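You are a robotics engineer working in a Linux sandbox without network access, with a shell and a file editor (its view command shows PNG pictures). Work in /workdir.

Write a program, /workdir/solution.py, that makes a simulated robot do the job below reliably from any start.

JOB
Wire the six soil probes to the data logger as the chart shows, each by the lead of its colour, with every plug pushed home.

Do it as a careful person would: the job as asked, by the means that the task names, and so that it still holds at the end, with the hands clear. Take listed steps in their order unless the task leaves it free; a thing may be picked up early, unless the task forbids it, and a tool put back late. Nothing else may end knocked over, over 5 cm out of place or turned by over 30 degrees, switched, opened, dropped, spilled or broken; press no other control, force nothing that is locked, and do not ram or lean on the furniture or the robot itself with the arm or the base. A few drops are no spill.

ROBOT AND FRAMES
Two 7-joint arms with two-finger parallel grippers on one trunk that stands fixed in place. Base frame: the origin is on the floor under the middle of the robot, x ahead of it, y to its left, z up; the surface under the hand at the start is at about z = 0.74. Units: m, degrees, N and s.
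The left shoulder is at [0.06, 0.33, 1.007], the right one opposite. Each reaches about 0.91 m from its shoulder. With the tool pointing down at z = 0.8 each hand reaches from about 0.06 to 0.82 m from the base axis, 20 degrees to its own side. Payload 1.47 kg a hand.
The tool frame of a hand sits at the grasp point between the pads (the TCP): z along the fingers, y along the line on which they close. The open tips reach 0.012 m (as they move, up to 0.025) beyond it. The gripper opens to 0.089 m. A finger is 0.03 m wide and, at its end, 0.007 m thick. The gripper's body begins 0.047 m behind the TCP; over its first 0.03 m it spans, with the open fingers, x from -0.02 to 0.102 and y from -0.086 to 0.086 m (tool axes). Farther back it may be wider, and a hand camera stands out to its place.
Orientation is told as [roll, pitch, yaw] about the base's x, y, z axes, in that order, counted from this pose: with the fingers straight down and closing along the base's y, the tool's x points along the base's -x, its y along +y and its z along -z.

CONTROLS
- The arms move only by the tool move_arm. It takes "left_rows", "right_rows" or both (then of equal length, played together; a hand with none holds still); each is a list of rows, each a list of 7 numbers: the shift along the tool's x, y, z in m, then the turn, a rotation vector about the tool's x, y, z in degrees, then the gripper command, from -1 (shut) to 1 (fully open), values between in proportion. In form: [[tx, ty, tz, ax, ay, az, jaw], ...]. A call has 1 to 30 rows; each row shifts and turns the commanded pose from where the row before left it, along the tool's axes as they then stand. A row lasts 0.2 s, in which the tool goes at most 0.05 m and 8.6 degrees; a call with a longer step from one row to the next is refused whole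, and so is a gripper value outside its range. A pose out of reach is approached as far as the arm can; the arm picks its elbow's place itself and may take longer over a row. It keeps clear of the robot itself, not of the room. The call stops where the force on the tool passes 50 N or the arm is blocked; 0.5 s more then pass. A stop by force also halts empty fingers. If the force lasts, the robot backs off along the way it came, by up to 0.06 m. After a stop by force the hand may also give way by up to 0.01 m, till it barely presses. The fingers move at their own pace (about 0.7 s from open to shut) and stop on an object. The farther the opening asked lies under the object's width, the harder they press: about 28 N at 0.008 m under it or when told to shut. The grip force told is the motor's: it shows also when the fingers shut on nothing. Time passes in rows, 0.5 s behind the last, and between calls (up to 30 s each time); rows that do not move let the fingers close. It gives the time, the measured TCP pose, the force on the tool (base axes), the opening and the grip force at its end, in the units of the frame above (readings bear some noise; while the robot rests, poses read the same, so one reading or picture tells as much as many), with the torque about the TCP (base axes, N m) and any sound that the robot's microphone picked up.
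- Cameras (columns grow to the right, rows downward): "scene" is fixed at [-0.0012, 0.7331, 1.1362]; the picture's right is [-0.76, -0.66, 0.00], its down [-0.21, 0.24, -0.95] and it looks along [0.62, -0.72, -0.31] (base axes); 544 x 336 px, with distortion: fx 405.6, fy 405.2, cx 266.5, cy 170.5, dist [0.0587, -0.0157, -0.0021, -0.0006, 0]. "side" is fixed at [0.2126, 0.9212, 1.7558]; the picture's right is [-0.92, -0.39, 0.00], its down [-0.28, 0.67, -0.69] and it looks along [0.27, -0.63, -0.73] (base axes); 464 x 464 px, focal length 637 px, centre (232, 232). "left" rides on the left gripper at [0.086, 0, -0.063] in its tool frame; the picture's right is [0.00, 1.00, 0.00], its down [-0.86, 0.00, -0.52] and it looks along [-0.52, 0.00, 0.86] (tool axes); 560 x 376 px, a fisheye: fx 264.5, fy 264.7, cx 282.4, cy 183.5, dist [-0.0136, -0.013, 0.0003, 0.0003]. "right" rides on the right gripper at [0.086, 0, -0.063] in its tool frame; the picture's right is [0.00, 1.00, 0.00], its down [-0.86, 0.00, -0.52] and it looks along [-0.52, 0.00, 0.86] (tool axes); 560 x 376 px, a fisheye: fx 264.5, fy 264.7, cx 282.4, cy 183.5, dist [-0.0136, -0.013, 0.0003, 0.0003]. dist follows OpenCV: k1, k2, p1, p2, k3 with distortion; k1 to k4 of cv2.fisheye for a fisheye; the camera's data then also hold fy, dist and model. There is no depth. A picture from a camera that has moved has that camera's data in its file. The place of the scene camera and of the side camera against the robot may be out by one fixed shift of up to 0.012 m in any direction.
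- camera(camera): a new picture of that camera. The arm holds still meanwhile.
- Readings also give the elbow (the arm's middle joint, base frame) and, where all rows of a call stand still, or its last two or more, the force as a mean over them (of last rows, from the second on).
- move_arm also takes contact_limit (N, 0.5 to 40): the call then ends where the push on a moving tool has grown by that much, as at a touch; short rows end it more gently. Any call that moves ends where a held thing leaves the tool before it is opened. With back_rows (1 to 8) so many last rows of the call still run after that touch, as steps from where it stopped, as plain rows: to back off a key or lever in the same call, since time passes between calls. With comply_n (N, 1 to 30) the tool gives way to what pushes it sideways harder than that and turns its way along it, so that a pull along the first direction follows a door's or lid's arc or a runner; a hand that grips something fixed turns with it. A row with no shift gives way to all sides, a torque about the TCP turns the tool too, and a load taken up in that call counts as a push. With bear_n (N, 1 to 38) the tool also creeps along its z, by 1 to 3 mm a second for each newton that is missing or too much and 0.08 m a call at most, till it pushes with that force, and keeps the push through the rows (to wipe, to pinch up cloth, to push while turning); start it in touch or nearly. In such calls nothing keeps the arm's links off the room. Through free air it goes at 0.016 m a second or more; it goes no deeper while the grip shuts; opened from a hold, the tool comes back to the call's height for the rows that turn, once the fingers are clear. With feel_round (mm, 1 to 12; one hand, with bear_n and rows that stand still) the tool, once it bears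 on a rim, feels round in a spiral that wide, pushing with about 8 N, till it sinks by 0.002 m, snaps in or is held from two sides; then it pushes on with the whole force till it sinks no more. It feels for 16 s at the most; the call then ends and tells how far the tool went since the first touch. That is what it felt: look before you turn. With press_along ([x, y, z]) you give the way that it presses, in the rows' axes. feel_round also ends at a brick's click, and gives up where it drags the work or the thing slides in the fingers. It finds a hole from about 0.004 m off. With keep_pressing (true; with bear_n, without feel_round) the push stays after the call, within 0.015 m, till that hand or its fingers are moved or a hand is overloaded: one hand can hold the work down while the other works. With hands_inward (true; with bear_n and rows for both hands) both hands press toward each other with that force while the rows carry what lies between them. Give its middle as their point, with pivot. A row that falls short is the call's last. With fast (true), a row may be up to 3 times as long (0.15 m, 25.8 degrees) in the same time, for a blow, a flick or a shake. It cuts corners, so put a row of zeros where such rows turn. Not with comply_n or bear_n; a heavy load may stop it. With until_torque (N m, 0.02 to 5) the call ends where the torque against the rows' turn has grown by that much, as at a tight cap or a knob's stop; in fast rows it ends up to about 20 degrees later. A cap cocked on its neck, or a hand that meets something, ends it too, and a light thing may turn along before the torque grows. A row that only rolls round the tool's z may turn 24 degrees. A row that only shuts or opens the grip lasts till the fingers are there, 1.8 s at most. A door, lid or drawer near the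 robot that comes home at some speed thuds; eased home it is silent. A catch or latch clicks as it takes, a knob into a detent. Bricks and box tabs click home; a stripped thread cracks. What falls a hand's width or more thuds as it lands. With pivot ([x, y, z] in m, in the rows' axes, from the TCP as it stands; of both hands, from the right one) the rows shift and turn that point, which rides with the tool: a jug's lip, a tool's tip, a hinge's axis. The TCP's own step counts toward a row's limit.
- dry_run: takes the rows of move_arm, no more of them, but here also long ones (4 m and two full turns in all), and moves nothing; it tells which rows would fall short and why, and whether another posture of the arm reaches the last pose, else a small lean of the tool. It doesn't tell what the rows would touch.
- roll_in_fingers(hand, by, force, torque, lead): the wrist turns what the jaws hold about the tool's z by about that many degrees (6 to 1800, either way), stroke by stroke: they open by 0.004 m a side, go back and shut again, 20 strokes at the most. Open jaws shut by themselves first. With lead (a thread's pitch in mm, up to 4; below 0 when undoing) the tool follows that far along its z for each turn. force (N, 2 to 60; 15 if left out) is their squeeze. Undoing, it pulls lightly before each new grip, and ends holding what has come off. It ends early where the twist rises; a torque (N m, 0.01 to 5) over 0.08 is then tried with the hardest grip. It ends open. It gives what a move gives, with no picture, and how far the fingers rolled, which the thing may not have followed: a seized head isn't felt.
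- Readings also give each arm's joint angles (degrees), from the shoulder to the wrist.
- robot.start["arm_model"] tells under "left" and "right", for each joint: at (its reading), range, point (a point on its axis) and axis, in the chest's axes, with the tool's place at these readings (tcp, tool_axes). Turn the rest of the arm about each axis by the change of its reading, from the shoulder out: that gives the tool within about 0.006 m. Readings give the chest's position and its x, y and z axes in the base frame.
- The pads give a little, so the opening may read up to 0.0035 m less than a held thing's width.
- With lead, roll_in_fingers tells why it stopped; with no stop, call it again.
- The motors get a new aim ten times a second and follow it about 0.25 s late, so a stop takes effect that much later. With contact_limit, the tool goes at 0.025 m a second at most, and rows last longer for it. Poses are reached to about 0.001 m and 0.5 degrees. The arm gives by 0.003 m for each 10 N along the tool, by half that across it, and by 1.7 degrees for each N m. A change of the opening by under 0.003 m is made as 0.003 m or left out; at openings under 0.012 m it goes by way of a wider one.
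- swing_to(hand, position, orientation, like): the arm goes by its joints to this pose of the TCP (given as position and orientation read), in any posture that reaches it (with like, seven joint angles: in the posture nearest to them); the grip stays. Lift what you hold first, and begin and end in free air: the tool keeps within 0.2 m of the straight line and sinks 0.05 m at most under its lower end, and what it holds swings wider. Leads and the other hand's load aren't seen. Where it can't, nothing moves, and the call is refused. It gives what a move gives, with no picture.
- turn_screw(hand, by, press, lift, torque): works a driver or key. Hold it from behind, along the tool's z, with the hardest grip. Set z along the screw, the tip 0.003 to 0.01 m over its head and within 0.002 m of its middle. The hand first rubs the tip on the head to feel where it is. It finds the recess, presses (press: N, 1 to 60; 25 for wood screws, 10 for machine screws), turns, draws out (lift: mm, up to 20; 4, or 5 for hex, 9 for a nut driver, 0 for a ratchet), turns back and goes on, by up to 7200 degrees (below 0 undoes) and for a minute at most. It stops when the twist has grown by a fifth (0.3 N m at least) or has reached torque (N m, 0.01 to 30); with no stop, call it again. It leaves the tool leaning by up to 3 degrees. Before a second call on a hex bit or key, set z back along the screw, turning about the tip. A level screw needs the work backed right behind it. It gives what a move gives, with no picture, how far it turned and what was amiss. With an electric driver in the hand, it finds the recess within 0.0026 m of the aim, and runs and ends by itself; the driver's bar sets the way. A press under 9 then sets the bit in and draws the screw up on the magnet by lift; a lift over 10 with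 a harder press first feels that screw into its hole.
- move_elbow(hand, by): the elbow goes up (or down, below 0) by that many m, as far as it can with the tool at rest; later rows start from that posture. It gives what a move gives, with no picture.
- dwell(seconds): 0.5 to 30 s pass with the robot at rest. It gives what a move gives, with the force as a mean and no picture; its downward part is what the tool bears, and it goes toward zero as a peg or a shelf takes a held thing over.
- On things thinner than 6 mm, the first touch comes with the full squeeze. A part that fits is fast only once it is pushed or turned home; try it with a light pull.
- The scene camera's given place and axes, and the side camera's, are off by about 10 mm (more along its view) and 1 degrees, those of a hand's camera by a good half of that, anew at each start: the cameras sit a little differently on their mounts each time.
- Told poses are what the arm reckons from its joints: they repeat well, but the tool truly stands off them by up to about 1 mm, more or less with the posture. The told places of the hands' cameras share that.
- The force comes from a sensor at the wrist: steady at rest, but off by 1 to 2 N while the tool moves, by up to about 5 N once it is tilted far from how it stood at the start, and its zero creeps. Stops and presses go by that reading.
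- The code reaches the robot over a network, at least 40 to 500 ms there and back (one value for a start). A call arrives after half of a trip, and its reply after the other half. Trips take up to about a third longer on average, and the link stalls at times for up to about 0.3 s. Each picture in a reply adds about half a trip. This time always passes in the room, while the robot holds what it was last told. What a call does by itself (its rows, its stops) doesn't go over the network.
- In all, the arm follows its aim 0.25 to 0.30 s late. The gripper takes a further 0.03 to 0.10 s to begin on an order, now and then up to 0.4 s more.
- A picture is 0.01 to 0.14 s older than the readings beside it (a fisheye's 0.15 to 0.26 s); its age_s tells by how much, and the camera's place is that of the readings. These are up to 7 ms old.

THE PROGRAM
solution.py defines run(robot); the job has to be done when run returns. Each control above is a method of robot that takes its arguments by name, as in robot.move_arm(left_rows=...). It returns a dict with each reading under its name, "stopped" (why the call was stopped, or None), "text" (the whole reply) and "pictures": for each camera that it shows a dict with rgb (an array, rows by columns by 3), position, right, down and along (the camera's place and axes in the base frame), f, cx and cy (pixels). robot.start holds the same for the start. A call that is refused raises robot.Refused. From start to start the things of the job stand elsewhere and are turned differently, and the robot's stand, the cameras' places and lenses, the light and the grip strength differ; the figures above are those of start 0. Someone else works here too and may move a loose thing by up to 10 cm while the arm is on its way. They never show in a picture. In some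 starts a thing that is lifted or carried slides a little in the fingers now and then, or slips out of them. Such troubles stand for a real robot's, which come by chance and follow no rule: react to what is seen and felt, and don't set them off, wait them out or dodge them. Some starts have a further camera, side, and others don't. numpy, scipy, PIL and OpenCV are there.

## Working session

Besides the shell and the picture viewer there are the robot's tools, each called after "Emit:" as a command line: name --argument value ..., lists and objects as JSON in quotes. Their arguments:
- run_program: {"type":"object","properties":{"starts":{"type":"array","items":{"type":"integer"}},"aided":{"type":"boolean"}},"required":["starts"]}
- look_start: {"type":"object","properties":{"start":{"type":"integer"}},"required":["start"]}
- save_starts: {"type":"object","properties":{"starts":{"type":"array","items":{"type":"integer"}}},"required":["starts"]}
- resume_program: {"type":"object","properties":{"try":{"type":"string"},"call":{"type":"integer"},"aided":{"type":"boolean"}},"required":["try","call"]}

Start 0 reads:
time_s: 0.0
left_position: [0.3696, 0.2789, 1.0778]
left_orientation: [0.0, 0.1, 0.0]
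left_contact_force: [0.0, 0.0, 0.0]
left_wrist_torque: [0.0, 0.0, 0.0]
left_finger_gap: 0.0888
left_finger_force: 0.1
left_joint angles: [66.2, -44.6, -37.2, 126.4, -25.1, 91.7, -142.9]
left_elbow: [0.0179, 0.5042, 1.2451]
right_position: [0.4566, -0.0763, 1.0377]
right_orientation: [0.1, 0.0, -0.1]
right_contact_force: [0.0, 0.0, 0.0]
right_wrist_torque: [0.0, 0.0, 0.0]
right_finger_gap: 0.0888
right_finger_force: 0.1
right_joint angles: [28.5, -1.7, 4.1, 107.3, 0.2, 74.4, -147.5]
right_elbow: [0.0961, -0.3059, 1.3011]
chest position: [0.0, 0.0002, 1.0069]
chest axes: [[1.0, -0.0002, 0.0], [0.0002, 1.0, 0.0], [0.0, 0.0, 1.0]]
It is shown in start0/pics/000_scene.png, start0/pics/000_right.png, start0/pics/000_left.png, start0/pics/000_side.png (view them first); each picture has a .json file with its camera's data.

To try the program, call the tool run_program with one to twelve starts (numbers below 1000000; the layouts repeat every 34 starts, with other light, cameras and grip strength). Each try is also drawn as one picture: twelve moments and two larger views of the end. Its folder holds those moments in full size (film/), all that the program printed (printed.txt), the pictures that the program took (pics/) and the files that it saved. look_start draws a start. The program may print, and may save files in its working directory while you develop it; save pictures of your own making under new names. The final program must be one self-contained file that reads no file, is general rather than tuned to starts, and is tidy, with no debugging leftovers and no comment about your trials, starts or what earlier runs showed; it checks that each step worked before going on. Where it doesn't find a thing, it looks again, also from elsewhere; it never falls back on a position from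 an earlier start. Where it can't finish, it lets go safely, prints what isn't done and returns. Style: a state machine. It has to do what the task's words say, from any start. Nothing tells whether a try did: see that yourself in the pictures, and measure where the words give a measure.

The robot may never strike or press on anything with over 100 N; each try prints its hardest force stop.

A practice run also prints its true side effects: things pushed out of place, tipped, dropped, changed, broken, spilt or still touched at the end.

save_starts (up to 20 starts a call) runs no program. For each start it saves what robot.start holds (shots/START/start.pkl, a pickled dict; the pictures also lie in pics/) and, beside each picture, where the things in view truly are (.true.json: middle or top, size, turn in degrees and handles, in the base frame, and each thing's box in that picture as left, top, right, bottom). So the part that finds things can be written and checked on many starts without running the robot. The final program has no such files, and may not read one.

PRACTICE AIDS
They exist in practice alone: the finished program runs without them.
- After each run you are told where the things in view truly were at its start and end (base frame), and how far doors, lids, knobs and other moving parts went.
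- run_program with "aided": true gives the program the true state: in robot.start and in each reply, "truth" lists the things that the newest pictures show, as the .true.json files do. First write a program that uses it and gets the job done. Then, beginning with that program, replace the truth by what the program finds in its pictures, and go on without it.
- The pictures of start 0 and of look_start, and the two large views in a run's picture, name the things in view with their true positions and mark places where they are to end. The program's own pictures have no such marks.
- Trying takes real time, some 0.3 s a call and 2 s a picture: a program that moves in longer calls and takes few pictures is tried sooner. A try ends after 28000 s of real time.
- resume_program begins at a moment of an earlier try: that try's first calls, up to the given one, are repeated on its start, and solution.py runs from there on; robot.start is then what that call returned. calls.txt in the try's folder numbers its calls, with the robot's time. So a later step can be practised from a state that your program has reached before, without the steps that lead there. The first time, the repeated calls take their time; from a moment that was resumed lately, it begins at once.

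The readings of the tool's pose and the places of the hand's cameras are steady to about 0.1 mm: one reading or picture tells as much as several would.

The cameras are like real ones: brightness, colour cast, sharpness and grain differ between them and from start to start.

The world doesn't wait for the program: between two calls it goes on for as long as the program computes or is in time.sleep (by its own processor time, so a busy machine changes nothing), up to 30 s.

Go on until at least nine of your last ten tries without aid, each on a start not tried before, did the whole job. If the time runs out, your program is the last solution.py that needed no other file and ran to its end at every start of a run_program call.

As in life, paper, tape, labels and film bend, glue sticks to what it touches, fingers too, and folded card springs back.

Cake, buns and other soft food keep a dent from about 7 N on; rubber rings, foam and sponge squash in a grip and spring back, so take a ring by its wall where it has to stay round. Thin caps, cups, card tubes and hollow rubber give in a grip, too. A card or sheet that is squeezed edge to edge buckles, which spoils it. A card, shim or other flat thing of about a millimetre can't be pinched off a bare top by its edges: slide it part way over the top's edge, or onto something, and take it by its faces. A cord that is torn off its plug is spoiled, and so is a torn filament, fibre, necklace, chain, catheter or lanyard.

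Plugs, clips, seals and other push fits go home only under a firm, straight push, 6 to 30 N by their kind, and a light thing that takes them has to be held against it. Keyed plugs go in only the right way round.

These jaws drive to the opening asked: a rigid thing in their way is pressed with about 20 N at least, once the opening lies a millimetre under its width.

```bash
cd /workdir; ls -laR . | head -50; cat start0/pics/*.json; nproc; free -g; python3 -c "import cv2, scipy, numpy; print(cv2.__version__, scipy.__version__, numpy.__version__)"; pip list 2>/dev/null
```

```text
.:
total 16
drwxr-xr-x  4 agent agent 4096 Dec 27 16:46 .
drwxr-xr-x 22 root  root  4096 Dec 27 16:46 ..
drwxr-xr-x  2 agent agent 4096 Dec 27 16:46 pics
drwxr-xr-x  3 agent agent 4096 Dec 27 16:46 start0

./pics:
total 8
drwxr-xr-x 2 agent agent 4096 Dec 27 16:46 .
drwxr-xr-x 4 agent agent 4096 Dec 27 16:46 ..

./start0:
total 12
drwxr-xr-x 3 agent agent 4096 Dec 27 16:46 .
drwxr-xr-x 4 agent agent 4096 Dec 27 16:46 ..
drwxr-xr-x 2 agent agent 4096 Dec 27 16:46 pics

./start0/pics:
total 1232
drwxr-xr-x 2 agent agent   4096 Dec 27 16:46 .
drwxr-xr-x 3 agent agent   4096 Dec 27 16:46 ..
-rw-r--r-- 1 agent agent    271 Jan  1  1970 000_left.json
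-rw-r--r-- 1 agent agent 309273 Jan  1  1970 000_left.png
-rw-r--r-- 1 agent agent    270 Jan  1  1970 000_right.json
-rw-r--r-- 1 agent agent 306371 Jan  1  1970 000_right.png
-rw-r--r-- 1 agent agent    280 Jan  1  1970 000_scene.json
-rw-r--r-- 1 agent agent 270952 Jan  1  1970 000_scene.png
-rw-r--r-- 1 agent agent    198 Jan  1  1970 000_side.json
-rw-r--r-- 1 agent agent 341538 Jan  1  1970 000_side.png
{"position": [0.2836, 0.2783, 1.1406], "right": [0.0001, 1.0, 0.0009], "down": [0.8563, -0.0005, 0.5164], "along": [0.5164, 0.0007, -0.8563], "f": 264.5, "cx": 282.4, "cy": 183.5, "fy": 264.7, "dist": [-0.0136, -0.013, 0.0003, 0.0003], "model": "fisheye", "age_s": 0.224}{"position": [0.37, -0.0765, 1.1004], "right": [0.0008, 1.0, 0.0034], "down": [0.8552, -0.0024, 0.5184], "along": [0.5184, 0.0025, -0.8552], "f": 264.5, "cx": 282.4, "cy": 183.5, "fy": 264.7, "dist": [-0.0136, -0.013, 0.0003, 0.0003], "model": "fisheye", "age_s": 0.231}{"position": [-0.0012, 0.7331, 1.1362], "right": [-0.7551, -0.6556, 0.0], "down": [-0.2054, 0.2366, -0.9497], "along": [0.6226, -0.7171, -0.3133], "f": 405.6, "cx": 266.5, "cy": 170.5, "fy": 405.2, "dist": [0.0587, -0.0157, -0.0021, -0.0006, 0], "model": "radial", "age_s": 0.116}{"position": [0.2126, 0.9212, 1.7558], "right": [-0.9201, -0.3917, 0.0], "down": [-0.2843, 0.6678, -0.6878], "along": [0.2695, -0.6329, -0.7259], "f": 637.4, "cx": 232.0, "cy": 232.0, "age_s": 0.08}2
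               total        used        free      shared  buff/cache   available
Mem:               3           0           3           0           0           3
Swap:              0           0           0
4.12.0 1.16.1 2.3.5
```

View /workdir/start0/pics/000_scene.png

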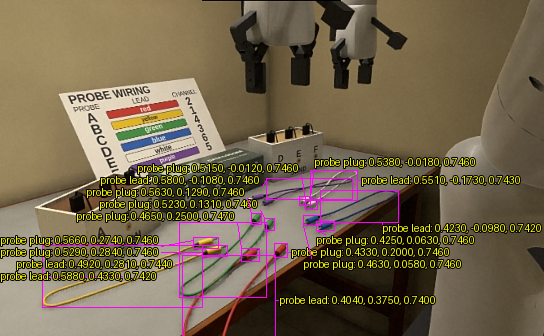

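View /workdir/start0/pics/000_right.png

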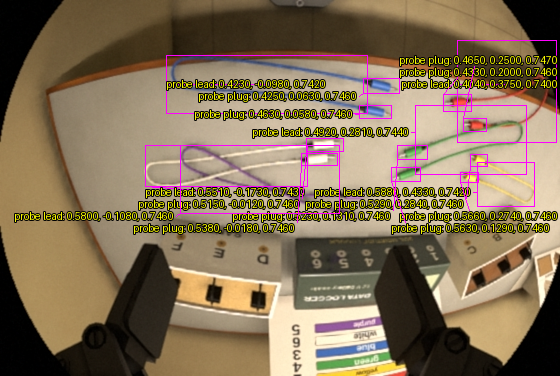

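View /workdir/start0/pics/000_left.png

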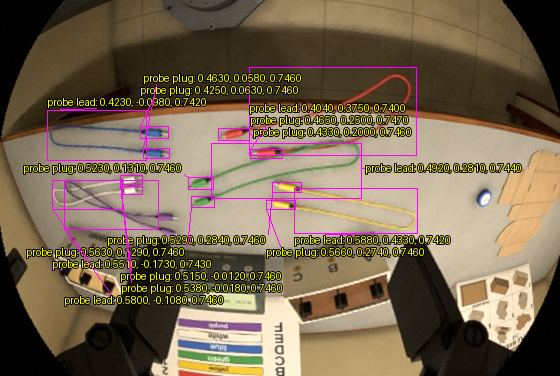

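View /workdir/start0/pics/000_side.png

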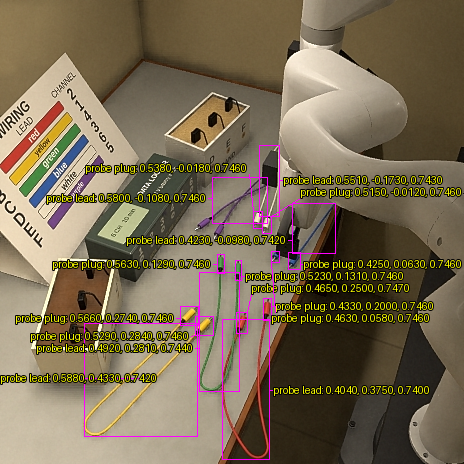

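Emit:
save_starts --starts '[0,1,2,3,4,5,6,7,8,9,10,11,12,13,14,15,16,17,18,19]'

```text
shots/0: start.pkl, pics/000_scene.true.json, pics/000_right.true.json, pics/000_left.true.json, pics/000_side.true.json
shots/1: start.pkl, pics/000_scene.true.json, pics/000_right.true.json, pics/000_left.true.json, pics/000_side.true.json
shots/2: start.pkl, pics/000_scene.true.json, pics/000_right.true.json, pics/000_left.true.json, pics/000_side.true.json
shots/3: start.pkl, pics/000_scene.true.json, pics/000_right.true.json, pics/000_left.true.json, pics/000_side.true.json
shots/4: start.pkl, pics/000_scene.true.json, pics/000_right.true.json, pics/000_left.true.json, pics/000_side.true.json
shots/5: start.pkl, pics/000_scene.true.json, pics/000_right.true.json, pics/000_left.true.json, pics/000_side.true.json
shots/6: start.pkl, pics/000_scene.true.json, pics/000_right.true.json, pics/000_left.true.json, pics/000_side.true.json
shots/7: start.pkl, pics/000_scene.true.json, pics/000_right.true.json, pics/000_left.true.json, pics/000_side.true.json
shots/8: start.pkl, pics/000_scene.true.json, pics/000_right.true.json, pics/000_left.true.json, pics/000_side.true.json
shots/9: start.pkl, pics/000_scene.true.json, pics/000_right.true.json, pics/000_left.true.json, pics/000_side.true.json
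shots/10: start.pkl, pics/000_scene.true.json, pics/000_right.true.json, pics/000_left.true.json, pics/000_side.true.json
shots/11: start.pkl, pics/000_scene.true.json, pics/000_right.true.json, pics/000_left.true.json, pics/000_side.true.json
shots/12: start.pkl, pics/000_scene.true.json, pics/000_right.true.json, pics/000_left.true.json, pics/000_side.true.json
shots/13: start.pkl, pics/000_scene.true.json, pics/000_right.true.json, pics/000_left.true.json, pics/000_side.true.json
shots/14: start.pkl, pics/000_scene.true.json, pics/000_right.true.json, pics/000_left.true.json, pics/000_side.true.json
shots/15: start.pkl, pics/000_scene.true.json, pics/000_right.true.json, pics/000_left.true.json, pics/000_side.true.json
shots/16: start.pkl, pics/000_scene.true.json, pics/000_right.true.json, pics/000_left.true.json, pics/000_side.true.json
shots/17: start.pkl, pics/000_scene.true.json, pics/000_right.true.json, pics/000_left.true.json, pics/000_side.true.json
shots/18: start.pkl, pics/000_scene.true.json, pics/000_right.true.json, pics/000_left.true.json, pics/000_side.true.json
shots/19: start.pkl, pics/000_scene.true.json, pics/000_right.true.json, pics/000_left.true.json, pics/000_side.true.json
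```

```bash
cd /workdir; ls shots/0 shots/0/pics; for c in scene right left side; do echo $c; cat shots/0/pics/000_$c.true.json; echo; done; python3 -c "
import pickle
s=pickle.load(open('shots/0/start.pkl','rb'))
for k,v in s.items():
    if k=='pictures':
        for c,p in v.items(): print(c,{a:(b if a!='rgb' else b.shape) for a,b in p.items()})
    else: print(k,repr(v))
"
```

```text
shots/0:
pics
start.pkl

shots/0/pics:
000_left.json
000_left.png
000_left.true.json
000_right.json
000_right.png
000_right.true.json
000_scene.json
000_scene.png
000_scene.true.json
000_side.json
000_side.png
000_side.true.json
scene
{"time_s": 0.0, "things": [{"name": "probe lead", "centre": [0.404, 0.375, 0.74], "corners": [[0.464, 0.274, 0.746], [0.362, 0.481, 0.737], [0.335, 0.473, 0.727], [0.427, 0.224, 0.746]], "top_z": 0.746, "box": [182, 255, 275, 340]}, {"name": "probe plug", "centre": [0.433, 0.2, 0.746], "size": [0.013, 0.013, 0.052], "yaw": -166.0, "tilt": 90, "foot_top_z": [0.738, 0.755], "box": [274, 243, 287, 257]}, {"name": "probe plug", "centre": [0.465, 0.25, 0.747], "size": [0.013, 0.013, 0.052], "yaw": -176.0, "tilt": 90, "foot_top_z": [0.738, 0.755], "box": [241, 248, 259, 261]}, {"name": "probe lead", "centre": [0.588, 0.433, 0.742], "corners": [[0.633, 0.546, 0.742], [0.604, 0.554, 0.742], [0.535, 0.307, 0.746], [0.572, 0.297, 0.746]], "top_z": 0.746, "box": [42, 245, 202, 307]}, {"name": "probe plug", "centre": [0.529, 0.284, 0.746], "size": [0.013, 0.013, 0.052], "yaw": 105.0, "tilt": 90, "foot_top_z": [0.74, 0.753], "box": [202, 245, 227, 256]}, {"name": "probe plug", "centre": [0.566, 0.274, 0.746], "size": [0.013, 0.013, 0.052], "yaw": 48.0, "tilt": 90, "foot_top_z": [0.74, 0.753], "box": [193, 237, 218, 248]}, {"name": "probe lead", "centre": [0.492, 0.281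, 0.744], "corners": [[0.554, 0.151, 0.746], [0.48, 0.401, 0.742], [0.451, 0.395, 0.745], [0.514, 0.153, 0.746]], "top_z": 0.749, "box": [179, 222, 266, 297]}, {"name": "probe plug", "centre": [0.523, 0.131, 0.746], "size": [0.013, 0.013, 0.052], "yaw": 22.0, "tilt": 90, "foot_top_z": [0.739, 0.754], "box": [264, 218, 274, 230]}, {"name": "probe plug", "centre": [0.563, 0.129, 0.746], "size": [0.013, 0.013, 0.052], "yaw": 23.0, "tilt": 90, "foot_top_z": [0.739, 0.754], "box": [251, 213, 261, 224]}, {"name": "probe lead", "centre": [0.423, -0.098, 0.742], "corners": [[0.46, 0.034, 0.746], [0.422, 0.039, 0.746], [0.393, -0.216, 0.742], [0.422, -0.22, 0.742]], "top_z": 0.746, "box": [320, 190, 398, 222]}, {"name": "probe plug", "centre": [0.425, 0.063, 0.746], "size": [0.013, 0.013, 0.052], "yaw": 0.0, "tilt": 90, "foot_top_z": [0.74, 0.753], "box": [316, 221, 334, 230]}, {"name": "probe plug", "centre": [0.463, 0.058, 0.746], "size": [0.013, 0.013, 0.052], "yaw": 165.0, "tilt": 90, "foot_top_z": [0.74, 0.753], "box": [303, 215, 320, 225]}, {"name": "probe lead", "centre": [0.551, -0.173, 0.743], "corners": [[0.583, -0.29, 0.743], [0.542, -0.042, 0.746], [0.518, -0.036, 0.746], [0.553, -0.294, 0.742]], "top_z": 0.746, "box": [310, 170, 357, 200]}, {"name": "probe plug", "centre": [0.515, -0.012, 0.746], "size": [0.013, 0.013, 0.052], "yaw": 10.0, "tilt": 90, "foot_top_z": [0.74, 0.753], "box": [305, 200, 317, 209]}, {"name": "probe plug", "centre": [0.538, -0.018, 0.746], "size": [0.013, 0.013, 0.052], "yaw": 9.0, "tilt": 90, "foot_top_z": [0.739, 0.754], "box": [299, 196, 310, 205]}, {"name": "probe lead", "centre": [0.58, -0.108, 0.746], "corners": [[0.635, 0.017, 0.746], [0.603, 0.022, 0.746], [0.521, -0.215, 0.749], [0.546, -0.224, 0.746]], "top_z": 0.749, "box": [266,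 178, 352, 199]}]}
right
{"time_s": 0.0, "things": [{"name": "probe lead", "centre": [0.404, 0.375, 0.74], "corners": [[0.464, 0.274, 0.746], [0.362, 0.481, 0.737], [0.335, 0.473, 0.727], [0.427, 0.224, 0.746]], "top_z": 0.746, "box": [457, 40, 556, 142]}, {"name": "probe plug", "centre": [0.433, 0.2, 0.746], "size": [0.013, 0.013, 0.052], "yaw": -166.0, "tilt": 90, "foot_top_z": [0.738, 0.755], "box": [443, 94, 471, 111]}, {"name": "probe plug", "centre": [0.465, 0.25, 0.747], "size": [0.013, 0.013, 0.052], "yaw": -176.0, "tilt": 90, "foot_top_z": [0.738, 0.755], "box": [463, 118, 486, 131]}, {"name": "probe lead", "centre": [0.588, 0.433, 0.742], "corners": [[0.633, 0.546, 0.742], [0.604, 0.554, 0.742], [0.535, 0.307, 0.746], [0.572, 0.297, 0.746]], "top_z": 0.746, "box": [477, 162, 534, 206]}, {"name": "probe plug", "centre": [0.529, 0.284, 0.746], "size": [0.013, 0.013, 0.052], "yaw": 105.0, "tilt": 90, "foot_top_z": [0.74, 0.753], "box": [470, 154, 487, 166]}, {"name": "probe plug", "centre": [0.566, 0.274, 0.746], "size": [0.013, 0.013, 0.052], "yaw": 48.0, "tilt": 90, "foot_top_z": [0.74, 0.753], "box": [460, 172, 478, 182]}, {"name": "probe lead", "centre": [0.492, 0.281, 0.744], "corners": [[0.554, 0.151, 0.746], [0.48, 0.401, 0.742], [0.451, 0.395, 0.745], [0.514, 0.153, 0.746]], "top_z": 0.749, "box": [415, 105, 526, 174]}, {"name": "probe plug", "centre": [0.523, 0.131, 0.746], "size": [0.013, 0.013, 0.052], "yaw": 22.0, "tilt": 90, "foot_top_z": [0.739, 0.754], "box": [397, 145, 427, 159]}, {"name": "probe plug", "centre": [0.563, 0.129, 0.746], "size": [0.013, 0.013, 0.052], "yaw": 23.0, "tilt": 90, "foot_top_z": [0.739, 0.754], "box": [391, 167, 420, 181]}, {"name": "probe lead", "centre": [0.423, -0.098, 0.742], "corners": [[0.46, 0.034, 0.746], [0.422, 0.039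, 0.746], [0.393, -0.216, 0.742], [0.422, -0.22, 0.742]], "top_z": 0.746, "box": [166, 55, 367, 113]}, {"name": "probe plug", "centre": [0.425, 0.063, 0.746], "size": [0.013, 0.013, 0.052], "yaw": 0.0, "tilt": 90, "foot_top_z": [0.74, 0.753], "box": [363, 78, 399, 93]}, {"name": "probe plug", "centre": [0.463, 0.058, 0.746], "size": [0.013, 0.013, 0.052], "yaw": 165.0, "tilt": 90, "foot_top_z": [0.74, 0.753], "box": [359, 105, 391, 118]}, {"name": "probe lead", "centre": [0.551, -0.173, 0.743], "corners": [[0.583, -0.29, 0.743], [0.542, -0.042, 0.746], [0.518, -0.036, 0.746], [0.553, -0.294, 0.742]], "top_z": 0.746, "box": [145, 145, 307, 186]}, {"name": "probe plug", "centre": [0.515, -0.012, 0.746], "size": [0.013, 0.013, 0.052], "yaw": 10.0, "tilt": 90, "foot_top_z": [0.74, 0.753], "box": [306, 138, 343, 151]}, {"name": "probe plug", "centre": [0.538, -0.018, 0.746], "size": [0.013, 0.013, 0.052], "yaw": 9.0, "tilt": 90, "foot_top_z": [0.739, 0.754], "box": [301, 153, 337, 165]}, {"name": "probe lead", "centre": [0.58, -0.108, 0.746], "corners": [[0.635, 0.017, 0.746], [0.603, 0.022, 0.746], [0.521, -0.215, 0.749], [0.546, -0.224, 0.746]], "top_z": 0.749, "box": [180, 145, 339, 213]}]}
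left
{"time_s": 0.0, "things": [{"name": "probe lead", "centre": [0.404, 0.375, 0.74], "corners": [[0.464, 0.274, 0.746], [0.362, 0.481, 0.737], [0.335, 0.473, 0.727], [0.427, 0.224, 0.746]], "top_z": 0.746, "box": [249, 67, 416, 155]}, {"name": "probe plug", "centre": [0.433, 0.2, 0.746], "size": [0.013, 0.013, 0.052], "yaw": -166.0, "tilt": 90, "foot_top_z": [0.738, 0.755], "box": [218, 128, 249, 140]}, {"name": "probe plug", "centre": [0.465, 0.25, 0.747], "size": [0.013, 0.013, 0.052], "yaw": -176.0, "tilt": 90, "foot_top_z": [0.738, 0.755], "box": [250, 149, 282, 158]}, {"name": "probe lead", "centre": [0.588, 0.433, 0.742], "corners": [[0.633, 0.546, 0.742], [0.604, 0.554, 0.742], [0.535, 0.307, 0.746], [0.572, 0.297, 0.746]], "top_z": 0.746, "box": [294, 188, 417, 233]}, {"name": "probe plug", "centre": [0.529, 0.284, 0.746], "size": [0.013, 0.013, 0.052], "yaw": 105.0, "tilt": 90, "foot_top_z": [0.74, 0.753], "box": [272, 182, 301, 192]}, {"name": "probe plug", "centre": [0.566, 0.274, 0.746], "size": [0.013, 0.013, 0.052], "yaw": 48.0, "tilt": 90, "foot_top_z": [0.74, 0.753], "box": [266, 200, 295, 209]}, {"name": "probe lead", "centre": [0.492, 0.281, 0.744], "corners": [[0.554, 0.151, 0.746], [0.48, 0.401, 0.742], [0.451, 0.395, 0.745], [0.514, 0.153, 0.746]], "top_z": 0.749, "box": [211, 143, 361, 198]}, {"name": "probe plug", "centre": [0.523, 0.131, 0.746], "size": [0.013, 0.013, 0.052], "yaw": 22.0, "tilt": 90, "foot_top_z": [0.739, 0.754], "box": [188, 177, 213, 189]}, {"name": "probe plug", "centre": [0.563, 0.129, 0.746], "size": [0.013, 0.013, 0.052], "yaw": 23.0, "tilt": 90, "foot_top_z": [0.739, 0.754], "box": [191, 196, 214, 207]}, {"name": "probe lead", "centre": [0.423, -0.098, 0.742], "corners": [[0.46, 0.034, 0.746], [0.422, 0.039, 0.746], [0.393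, -0.216, 0.742], [0.422, -0.22, 0.742]], "top_z": 0.746, "box": [47, 110, 146, 160]}, {"name": "probe plug", "centre": [0.425, 0.063, 0.746], "size": [0.013, 0.013, 0.052], "yaw": 0.0, "tilt": 90, "foot_top_z": [0.74, 0.753], "box": [140, 126, 168, 138]}, {"name": "probe plug", "centre": [0.463, 0.058, 0.746], "size": [0.013, 0.013, 0.052], "yaw": 165.0, "tilt": 90, "foot_top_z": [0.74, 0.753], "box": [143, 148, 169, 158]}, {"name": "probe lead", "centre": [0.551, -0.173, 0.743], "corners": [[0.583, -0.29, 0.743], [0.542, -0.042, 0.746], [0.518, -0.036, 0.746], [0.553, -0.294, 0.742]], "top_z": 0.746, "box": [52, 180, 122, 209]}, {"name": "probe plug", "centre": [0.515, -0.012, 0.746], "size": [0.013, 0.013, 0.052], "yaw": 10.0, "tilt": 90, "foot_top_z": [0.74, 0.753], "box": [120, 175, 142, 184]}, {"name": "probe plug", "centre": [0.538, -0.018, 0.746], "size": [0.013, 0.013, 0.052], "yaw": 9.0, "tilt": 90, "foot_top_z": [0.739, 0.754], "box": [121, 186, 142, 194]}, {"name": "probe lead", "centre": [0.58, -0.108, 0.746], "corners": [[0.635, 0.017, 0.746], [0.603, 0.022, 0.746], [0.521, -0.215, 0.749], [0.546, -0.224, 0.746]], "top_z": 0.749, "box": [64, 180, 158, 229]}]}
side
{"time_s": 0.0, "things": [{"name": "probe lead", "centre": [0.404, 0.375, 0.74], "corners": [[0.464, 0.274, 0.746], [0.362, 0.481, 0.737], [0.335, 0.473, 0.727], [0.427, 0.224, 0.746]], "top_z": 0.746, "box": [222, 319, 269, 459]}, {"name": "probe plug", "centre": [0.433, 0.2, 0.746], "size": [0.013, 0.013, 0.052], "yaw": -166.0, "tilt": 90, "foot_top_z": [0.738, 0.755], "box": [263, 298, 271, 320]}, {"name": "probe plug", "centre": [0.465, 0.25, 0.747], "size": [0.013, 0.013, 0.052], "yaw": -176.0, "tilt": 90, "foot_top_z": [0.738, 0.755], "box": [236, 312, 247, 333]}, {"name": "probe lead", "centre":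 [0.588, 0.433, 0.742], "corners": [[0.633, 0.546, 0.742], [0.604, 0.554, 0.742], [0.535, 0.307, 0.746], [0.572, 0.297, 0.746]], "top_z": 0.746, "box": [84, 323, 197, 436]}, {"name": "probe plug", "centre": [0.529, 0.284, 0.746], "size": [0.013, 0.013, 0.052], "yaw": 105.0, "tilt": 90, "foot_top_z": [0.74, 0.753], "box": [195, 316, 213, 335]}, {"name": "probe plug", "centre": [0.566, 0.274, 0.746], "size": [0.013, 0.013, 0.052], "yaw": 48.0, "tilt": 90, "foot_top_z": [0.74, 0.753], "box": [180, 306, 198, 325]}, {"name": "probe lead", "centre": [0.492, 0.281, 0.744], "corners": [[0.554, 0.151, 0.746], [0.48, 0.401, 0.742], [0.451, 0.395, 0.745], [0.514, 0.153, 0.746]], "top_z": 0.749, "box": [199, 272, 239, 391]}, {"name": "probe plug", "centre": [0.523, 0.131, 0.746], "size": [0.013, 0.013, 0.052], "yaw": 22.0, "tilt": 90, "foot_top_z": [0.739, 0.754], "box": [235, 260, 241, 280]}, {"name": "probe plug", "centre": [0.563, 0.129, 0.746], "size": [0.013, 0.013, 0.052], "yaw": 23.0, "tilt": 90, "foot_top_z": [0.739, 0.754], "box": [217, 254, 224, 273]}, {"name": "probe lead", "centre": [0.423, -0.098, 0.742], "corners": [[0.46, 0.034, 0.746], [0.422, 0.039, 0.746], [0.393, -0.216, 0.742], [0.422, -0.22, 0.742]], "top_z": 0.746, "box": [292, 203, 335, 253]}, {"name": "probe plug", "centre": [0.425, 0.063, 0.746], "size": [0.013, 0.013, 0.052], "yaw": 0.0, "tilt": 90, "foot_top_z": [0.74, 0.753], "box": [288, 252, 300, 269]}, {"name": "probe plug", "centre": [0.463, 0.058, 0.746], "size": [0.013, 0.013, 0.052], "yaw": 165.0, "tilt": 90, "foot_top_z": [0.74, 0.753], "box": [271, 251, 279, 262]}, {"name": "probe lead", "centre": [0.551, -0.173, 0.743], "corners": [[0.583, -0.29, 0.743], [0.542, -0.042, 0.746], [0.518, -0.036, 0.746], [0.553, -0.294, 0.742]], "top_z": 0.746, "box":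 [259, 145, 279, 216]}, {"name": "probe plug", "centre": [0.515, -0.012, 0.746], "size": [0.013, 0.013, 0.052], "yaw": 10.0, "tilt": 90, "foot_top_z": [0.74, 0.753], "box": [262, 216, 271, 233]}, {"name": "probe plug", "centre": [0.538, -0.018, 0.746], "size": [0.013, 0.013, 0.052], "yaw": 9.0, "tilt": 90, "foot_top_z": [0.739, 0.754], "box": [253, 211, 262, 228]}, {"name": "probe lead", "centre": [0.58, -0.108, 0.746], "corners": [[0.635, 0.017, 0.746], [0.603, 0.022, 0.746], [0.521, -0.215, 0.749], [0.546, -0.224, 0.746]], "top_z": 0.749, "box": [212, 177, 267, 223]}]}
stopped None
text 'time_s: 0.0\nleft_position: [0.3696, 0.2789, 1.0778]\nleft_orientation: [0.0, 0.1, 0.0]\nleft_contact_force: [0.0, 0.0, 0.0]\nleft_wrist_torque: [0.0, 0.0, 0.0]\nleft_finger_gap: 0.0888\nleft_finger_force: 0.1\nleft_joint angles: [66.2, -44.6, -37.2, 126.4, -25.1, 91.7, -142.9]\nleft_elbow: [0.0179, 0.5042, 1.2451]\nright_position: [0.4566, -0.0763, 1.0377]\nright_orientation: [0.1, 0.0, -0.1]\nright_contact_force: [0.0, 0.0, 0.0]\nright_wrist_torque: [0.0, 0.0, 0.0]\nright_finger_gap: 0.0888\nright_finger_force: 0.1\nright_joint angles: [28.5, -1.7, 4.1, 107.3, 0.2, 74.4, -147.5]\nright_elbow: [0.0961, -0.3059, 1.3011]\nchest position: [0.0, 0.0002, 1.0069]\nchest axes: [[1.0, -0.0002, 0.0], [0.0002, 1.0, 0.0], [0.0, 0.0, 1.0]]'
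time_s 0.0
left_position [0.3696, 0.2789, 1.0778]
left_orientation [0.0, 0.1, 0.0]
left_contact_force [0.0, 0.0, 0.0]
left_wrist_torque [0.0, 0.0, 0.0]
left_finger_gap 0.0888
left_finger_force 0.1
left_joint angles [66.2, -44.6, -37.2, 126.4, -25.1, 91.7, -142.9]
left_elbow [0.0179, 0.5042, 1.2451]
right_position [0.4566, -0.0763, 1.0377]
right_orientation [0.1, 0.0, -0.1]
right_contact_force [0.0, 0.0, 0.0]
right_wrist_torque [0.0, 0.0, 0.0]
right_finger_gap 0.0888
right_finger_force 0.1
right_joint angles [28.5, -1.7, 4.1, 107.3, 0.2, 74.4, -147.5]
right_elbow [0.0961, -0.3059, 1.3011]
chest position [0.0, 0.0002, 1.0069]
chest axes [[1.0, -0.0002, 0.0], [0.0002, 1.0, 0.0], [0.0, 0.0, 1.0]]
scene {'position': array([-0.0012,  0.7331,  1.1362]), 'right': array([-0.7551, -0.6556,  0.    ]), 'down': array([-0.2054,  0.2366, -0.9497]), 'along': array([ 0.6226, -0.7171, -0.3133]), 'f': 405.6, 'cx': 266.5, 'cy': 170.5, 'fy': 405.2, 'dist': array([ 0.0587, -0.0157, -0.0021, -0.0006,  0.    ]), 'model': 'radial', 'age_s': 0.116, 'rgb': (336, 544, 3)}
right {'position': array([ 0.37  , -0.0765,  1.1004]), 'right': array([8.0e-04, 1.0e+00, 3.4e-03]), 'down': array([ 0.8552, -0.0024,  0.5184]), 'along': array([ 0.5184,  0.0025, -0.8552]), 'f': 264.5, 'cx': 282.4, 'cy': 183.5, 'fy': 264.7, 'dist': array([-0.0136, -0.013 ,  0.0003,  0.0003]), 'model': 'fisheye', 'age_s': 0.231, 'rgb': (376, 560, 3)}
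left {'position': array([0.2836, 0.2783, 1.1406]), 'right': array([1.e-04, 1.e+00, 9.e-04]), 'down': array([ 8.563e-01, -5.000e-04,  5.164e-01]), 'along': array([ 5.164e-01,  7.000e-04, -8.563e-01]), 'f': 264.5, 'cx': 282.4, 'cy': 183.5, 'fy': 264.7, 'dist': array([-0.0136, -0.013 ,  0.0003,  0.0003]), 'model': 'fisheye', 'age_s': 0.224, 'rgb': (376, 560, 3)}
side {'position': array([0.2126, 0.9212, 1.7558]), 'right': array([-0.9201, -0.3917,  0.    ]), 'down': array([-0.2843,  0.6678, -0.6878]), 'along': array([ 0.2695, -0.6329, -0.7259]), 'f': 637.4, 'cx': 232.0, 'cy': 232.0, 'age_s': 0.08, 'rgb': (464, 464, 3)}
arm_model {'left': {'at': [66.2, -44.64, -37.17, 126.44, -25.06, 91.65, -142.9], 'range': [[-175.0, 175.0], [-116.0, 118.0], [-175.0, 175.0], [-3.0, 181.0], [-175.0, 175.0], [-95.0, 178.0], [-175.0, 175.0]], 'point': [[0.06, 0.33, 0.0], [0.06, 0.33, 0.0], [-0.0231, 0.5184, 0.2085], [0.018, 0.5039, 0.2379], [0.3093, 0.3248, 0.3175], [0.3093, 0.3248, 0.3175], [0.3698, 0.2789, 0.2205]], 'axis': [[0.0, 0.0, -1.0], [0.915, 0.4036, 0.0], [0.2835, -0.6428, -0.7116], [0.5556, 0.7149, -0.4245], [-0.7972, 0.6031, -0.0278], [0.6033, 0.7975, -0.0012], [0.0015, 0.0003, 1.0]], 'slides': [False, False, False, False, False, False, False], 'tcp': [0.3695, 0.2789, 0.0707], 'tool_axes': [[-1.0, 0.0001, 0.0015], [0.0001, 1.0, -0.0003], [-0.0015, -0.0003, -1.0]]}, 'right': {'at': [28.45, -1.74, 4.05, 107.28, 0.22, 74.35, -147.48], 'range': [[-175.0, 175.0], [-116.0, 118.0], [-175.0, 175.0], [-3.0, 181.0], [-175.0, 175.0], [-95.0, 178.0], [-175.0, 175.0]], 'point': [[0.06, -0.33, 0.0], [0.06, -0.33, 0.0], [0.0522, -0.3342, 0.2929], [0.0964, -0.306, 0.2945], [0.3922, -0.1176, 0.2773], [0.3922, -0.1176, 0.2773], [0.4564, -0.0766, 0.1805]], 'axis': [[0.0, 0.0, 1.0], [-0.4765, 0.8792, 0.0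], [-0.0267, -0.0145, 0.9995], [-0.5374, 0.8433, -0.0021], [0.8128, 0.5173, -0.268], [-0.5365, 0.8439, 0.0016], [0.0007, 0.0023, -1.0]], 'slides': [False, False, False, False, False, False, False], 'tcp': [0.4565, -0.0762, 0.0307], 'tool_axes': [[-1.0, 0.0013, -0.0007], [0.0013, 1.0, 0.0023], [0.0007, 0.0023, -1.0]]}}
```

```bash
cd /workdir; mkdir -p v; cat > mont.py <<'E'
import sys,cv2,numpy as np
# usage: mont.py out cols scale files...
out=sys.argv[1]; cols=int(sys.argv[2]); sc=float(sys.argv[3]); fs=sys.argv[4:]
ims=[]
for f in fs:
    crop=None
    if ':' in f:
        f,c=f.split(':'); crop=list(map(int,c.split(',')))
    im=cv2.imread(f)
    if crop: im=im[crop[1]:crop[3],crop[0]:crop[2]]
    im=cv2.resize(im,None,fx=sc,fy=sc,interpolation=cv2.INTER_CUBIC if sc>=1 else cv2.INTER_AREA)
    cv2.putText(im,f[-28:],(3,12),0,0.4,(0,255,255),1)
    ims.append(im)
h=max(i.shape[0] for i in ims); w=max(i.shape[1] for i in ims)
rows=(len(ims)+cols-1)//cols
M=np.zeros((rows*h,cols*w,3),np.uint8)
for k,i in enumerate(ims):
    r,c=divmod(k,cols); M[r*h:r*h+i.shape[0],c*w:c*w+i.shape[1]]=i
cv2.imwrite(out,M)
E
python3 mont.py v/a.png 2 1.7 shots/0/pics/000_{scene,side,left,right}.png
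python3 mont.py v/b.png 4 0.9 shots/{1,2,3,4,5,6,7,8,9,10,11,12,13,14,15,16}/pics/000_scene.png
python3 mont.py v/c.png 4 0.9 shots/{1,2,3,4,5,6,7,8,9,10,11,12,13,14,15,16}/pics/000_side.png
```

```text
(no output)
```

View /workdir/v/a.png

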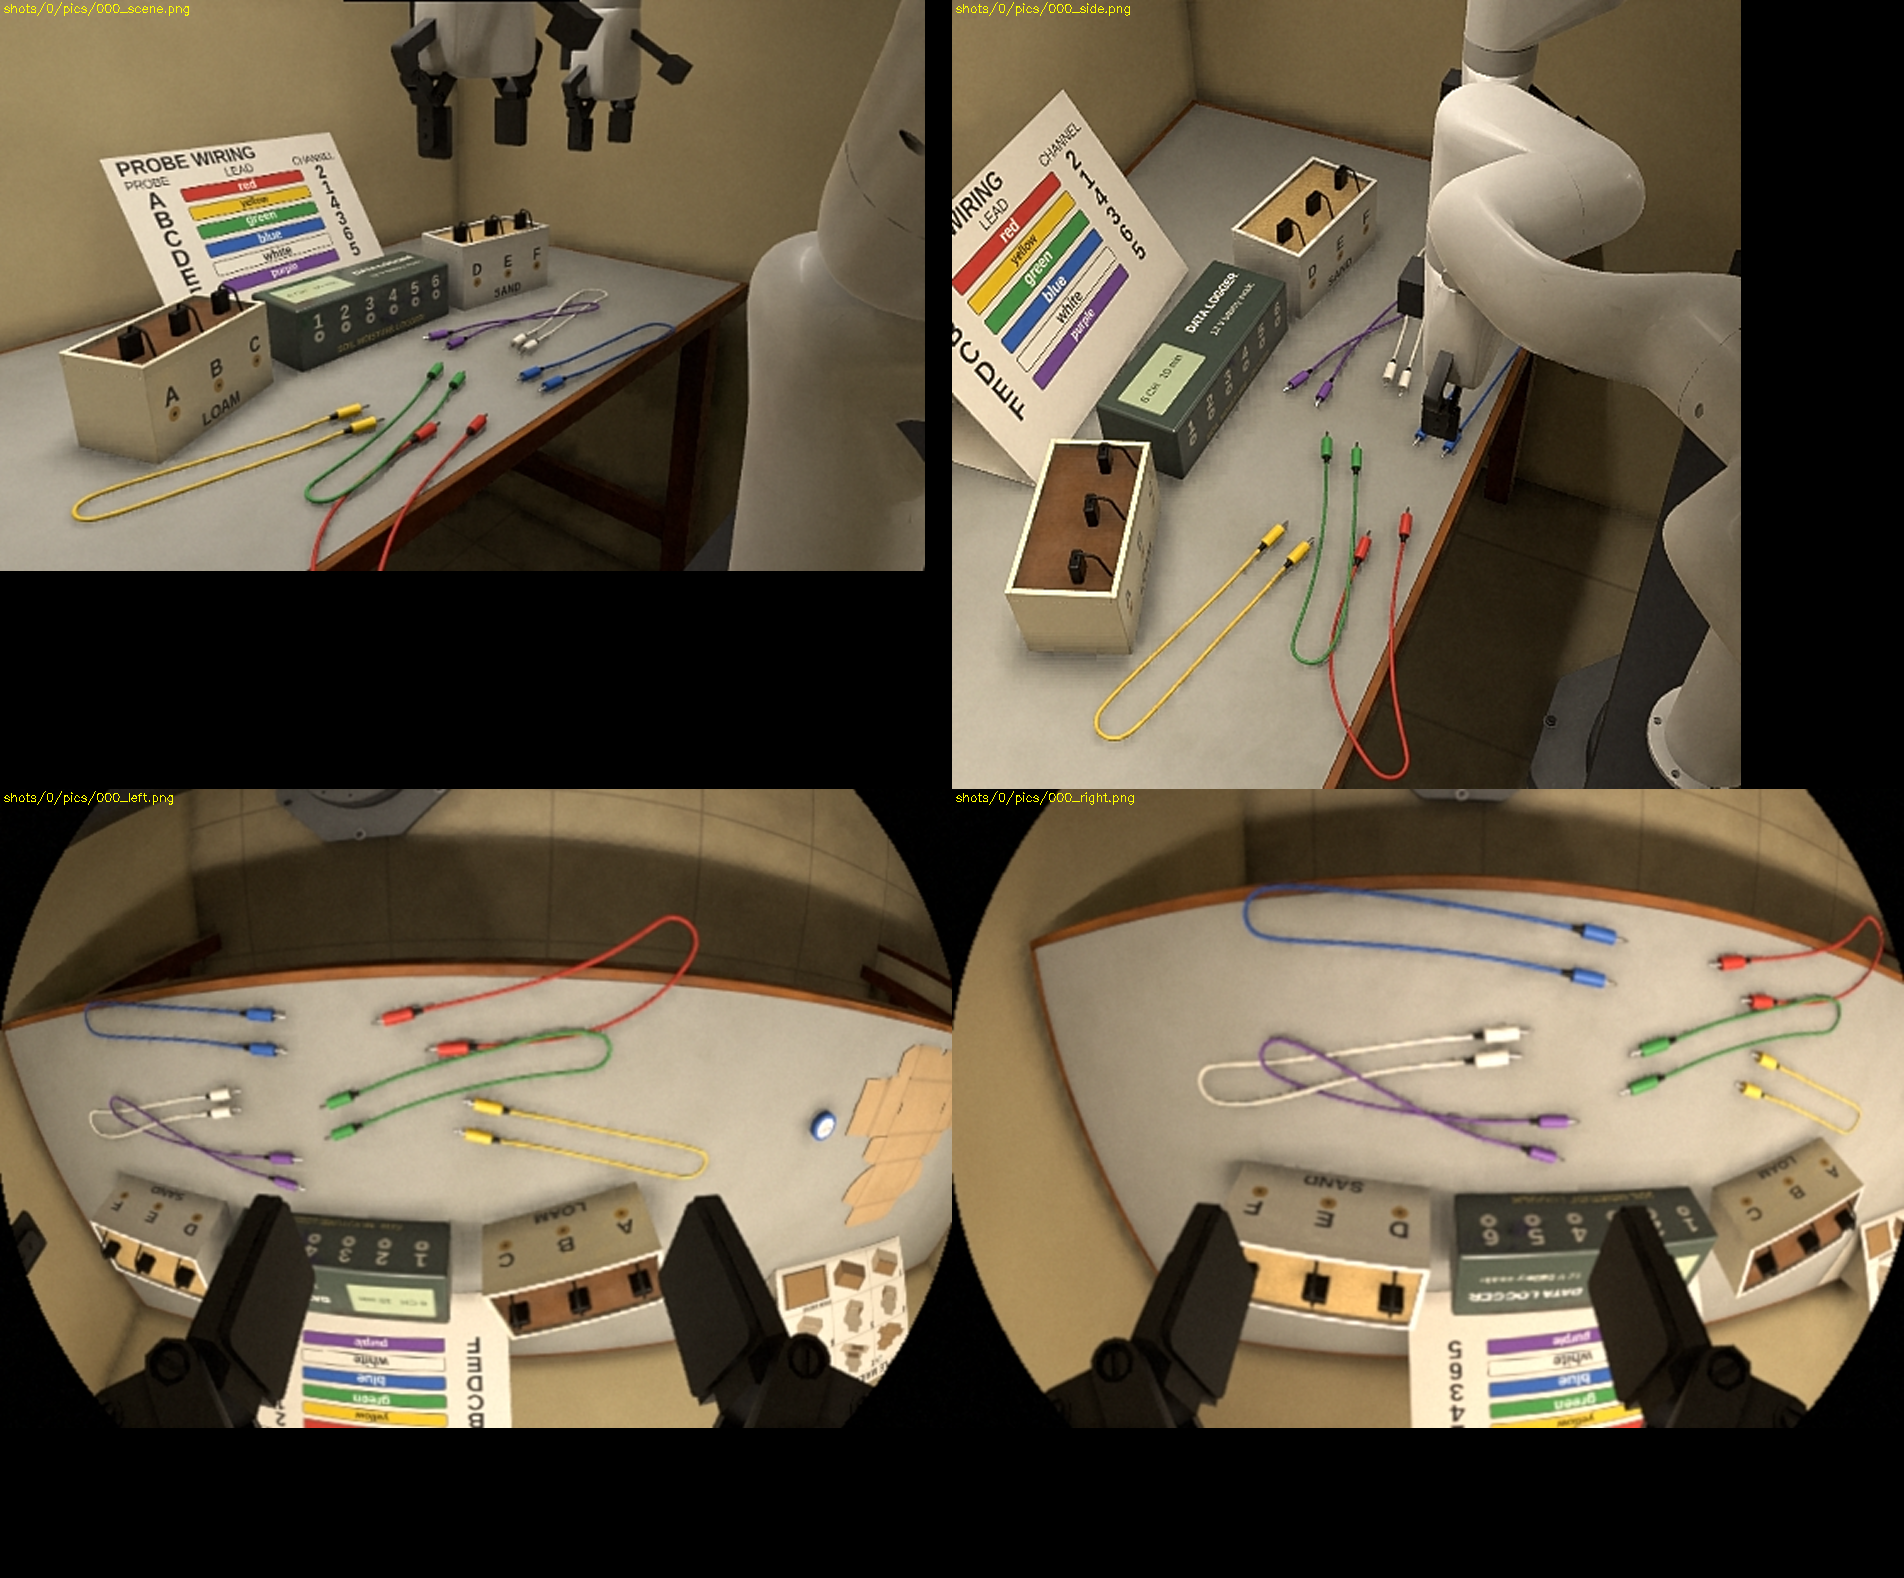

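View /workdir/v/b.png

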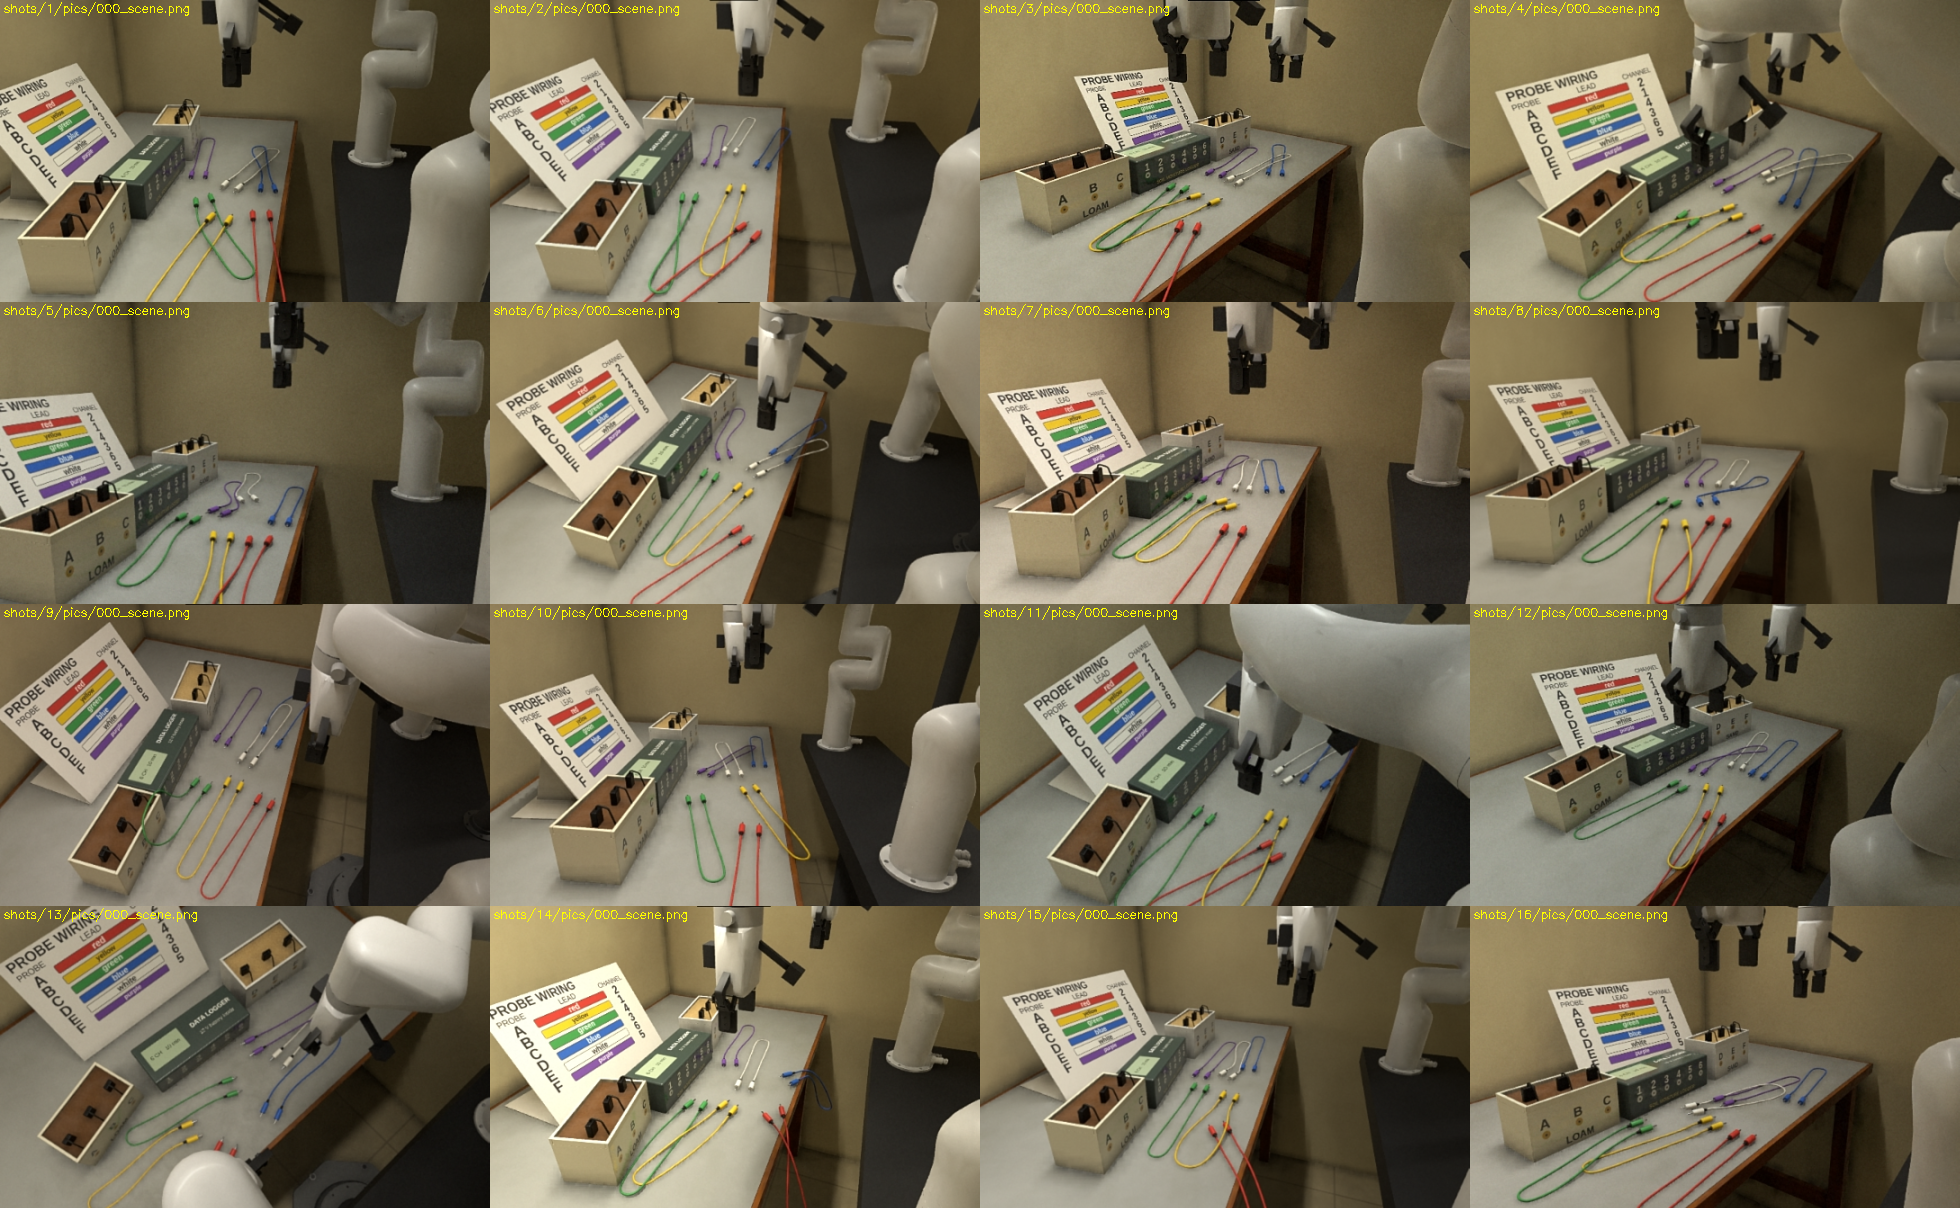

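Emit:
save_starts --starts '[20,21,22,23,24,25,26,27,28,29,30,31,32,33,34,35,36,68,69,70]'

```text
shots/20: start.pkl, pics/000_scene.true.json, pics/000_right.true.json, pics/000_left.true.json, pics/000_side.true.json
shots/21: start.pkl, pics/000_scene.true.json, pics/000_right.true.json, pics/000_left.true.json, pics/000_side.true.json
shots/22: start.pkl, pics/000_scene.true.json, pics/000_right.true.json, pics/000_left.true.json, pics/000_side.true.json
shots/23: start.pkl, pics/000_scene.true.json, pics/000_right.true.json, pics/000_left.true.json, pics/000_side.true.json
shots/24: start.pkl, pics/000_scene.true.json, pics/000_right.true.json, pics/000_left.true.json, pics/000_side.true.json
shots/25: start.pkl, pics/000_scene.true.json, pics/000_right.true.json, pics/000_left.true.json, pics/000_side.true.json
shots/26: start.pkl, pics/000_scene.true.json, pics/000_right.true.json, pics/000_left.true.json, pics/000_side.true.json
shots/27: start.pkl, pics/000_scene.true.json, pics/000_right.true.json, pics/000_left.true.json, pics/000_side.true.json
shots/28: start.pkl, pics/000_scene.true.json, pics/000_right.true.json, pics/000_left.true.json, pics/000_side.true.json
shots/29: start.pkl, pics/000_scene.true.json, pics/000_right.true.json, pics/000_left.true.json, pics/000_side.true.json
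shots/30: start.pkl, pics/000_scene.true.json, pics/000_right.true.json, pics/000_left.true.json, pics/000_side.true.json
shots/31: start.pkl, pics/000_scene.true.json, pics/000_right.true.json, pics/000_left.true.json, pics/000_side.true.json
shots/32: start.pkl, pics/000_scene.true.json, pics/000_right.true.json, pics/000_left.true.json, pics/000_side.true.json
shots/33: start.pkl, pics/000_scene.true.json, pics/000_right.true.json, pics/000_left.true.json, pics/000_side.true.json
shots/34: start.pkl, pics/000_scene.true.json, pics/000_right.true.json, pics/000_left.true.json, pics/000_side.true.json
shots/35: start.pkl, pics/000_scene.true.json, pics/000_right.true.json, pics/000_left.true.json, pics/000_side.true.json
shots/36: start.pkl, pics/000_scene.true.json, pics/000_right.true.json, pics/000_left.true.json, pics/000_side.true.json
shots/68: start.pkl, pics/000_scene.true.json, pics/000_right.true.json, pics/000_left.true.json, pics/000_side.true.json
shots/69: start.pkl, pics/000_scene.true.json, pics/000_right.true.json, pics/000_left.true.json, pics/000_side.true.json
shots/70: start.pkl, pics/000_scene.true.json, pics/000_right.true.json, pics/000_left.true.json, pics/000_side.true.json
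```

```bash
cd /workdir; python3 mont.py v/b.png 4 0.9 shots/{17,18,19,20,21,22,23,24,25,26,27,28,29,30,31,32,33,34,35,68}/pics/000_scene.png
python3 mont.py v/c.png 4 0.9 shots/{1,2,3,4,5,6,7,8,9,10,11,12,13,14,15,16}/pics/000_right.png
python3 mont.py v/d.png 4 0.9 shots/{1,2,3,4,5,6,7,8,9,10,11,12,13,14,15,16}/pics/000_left.png
```

```text
(no output)
```

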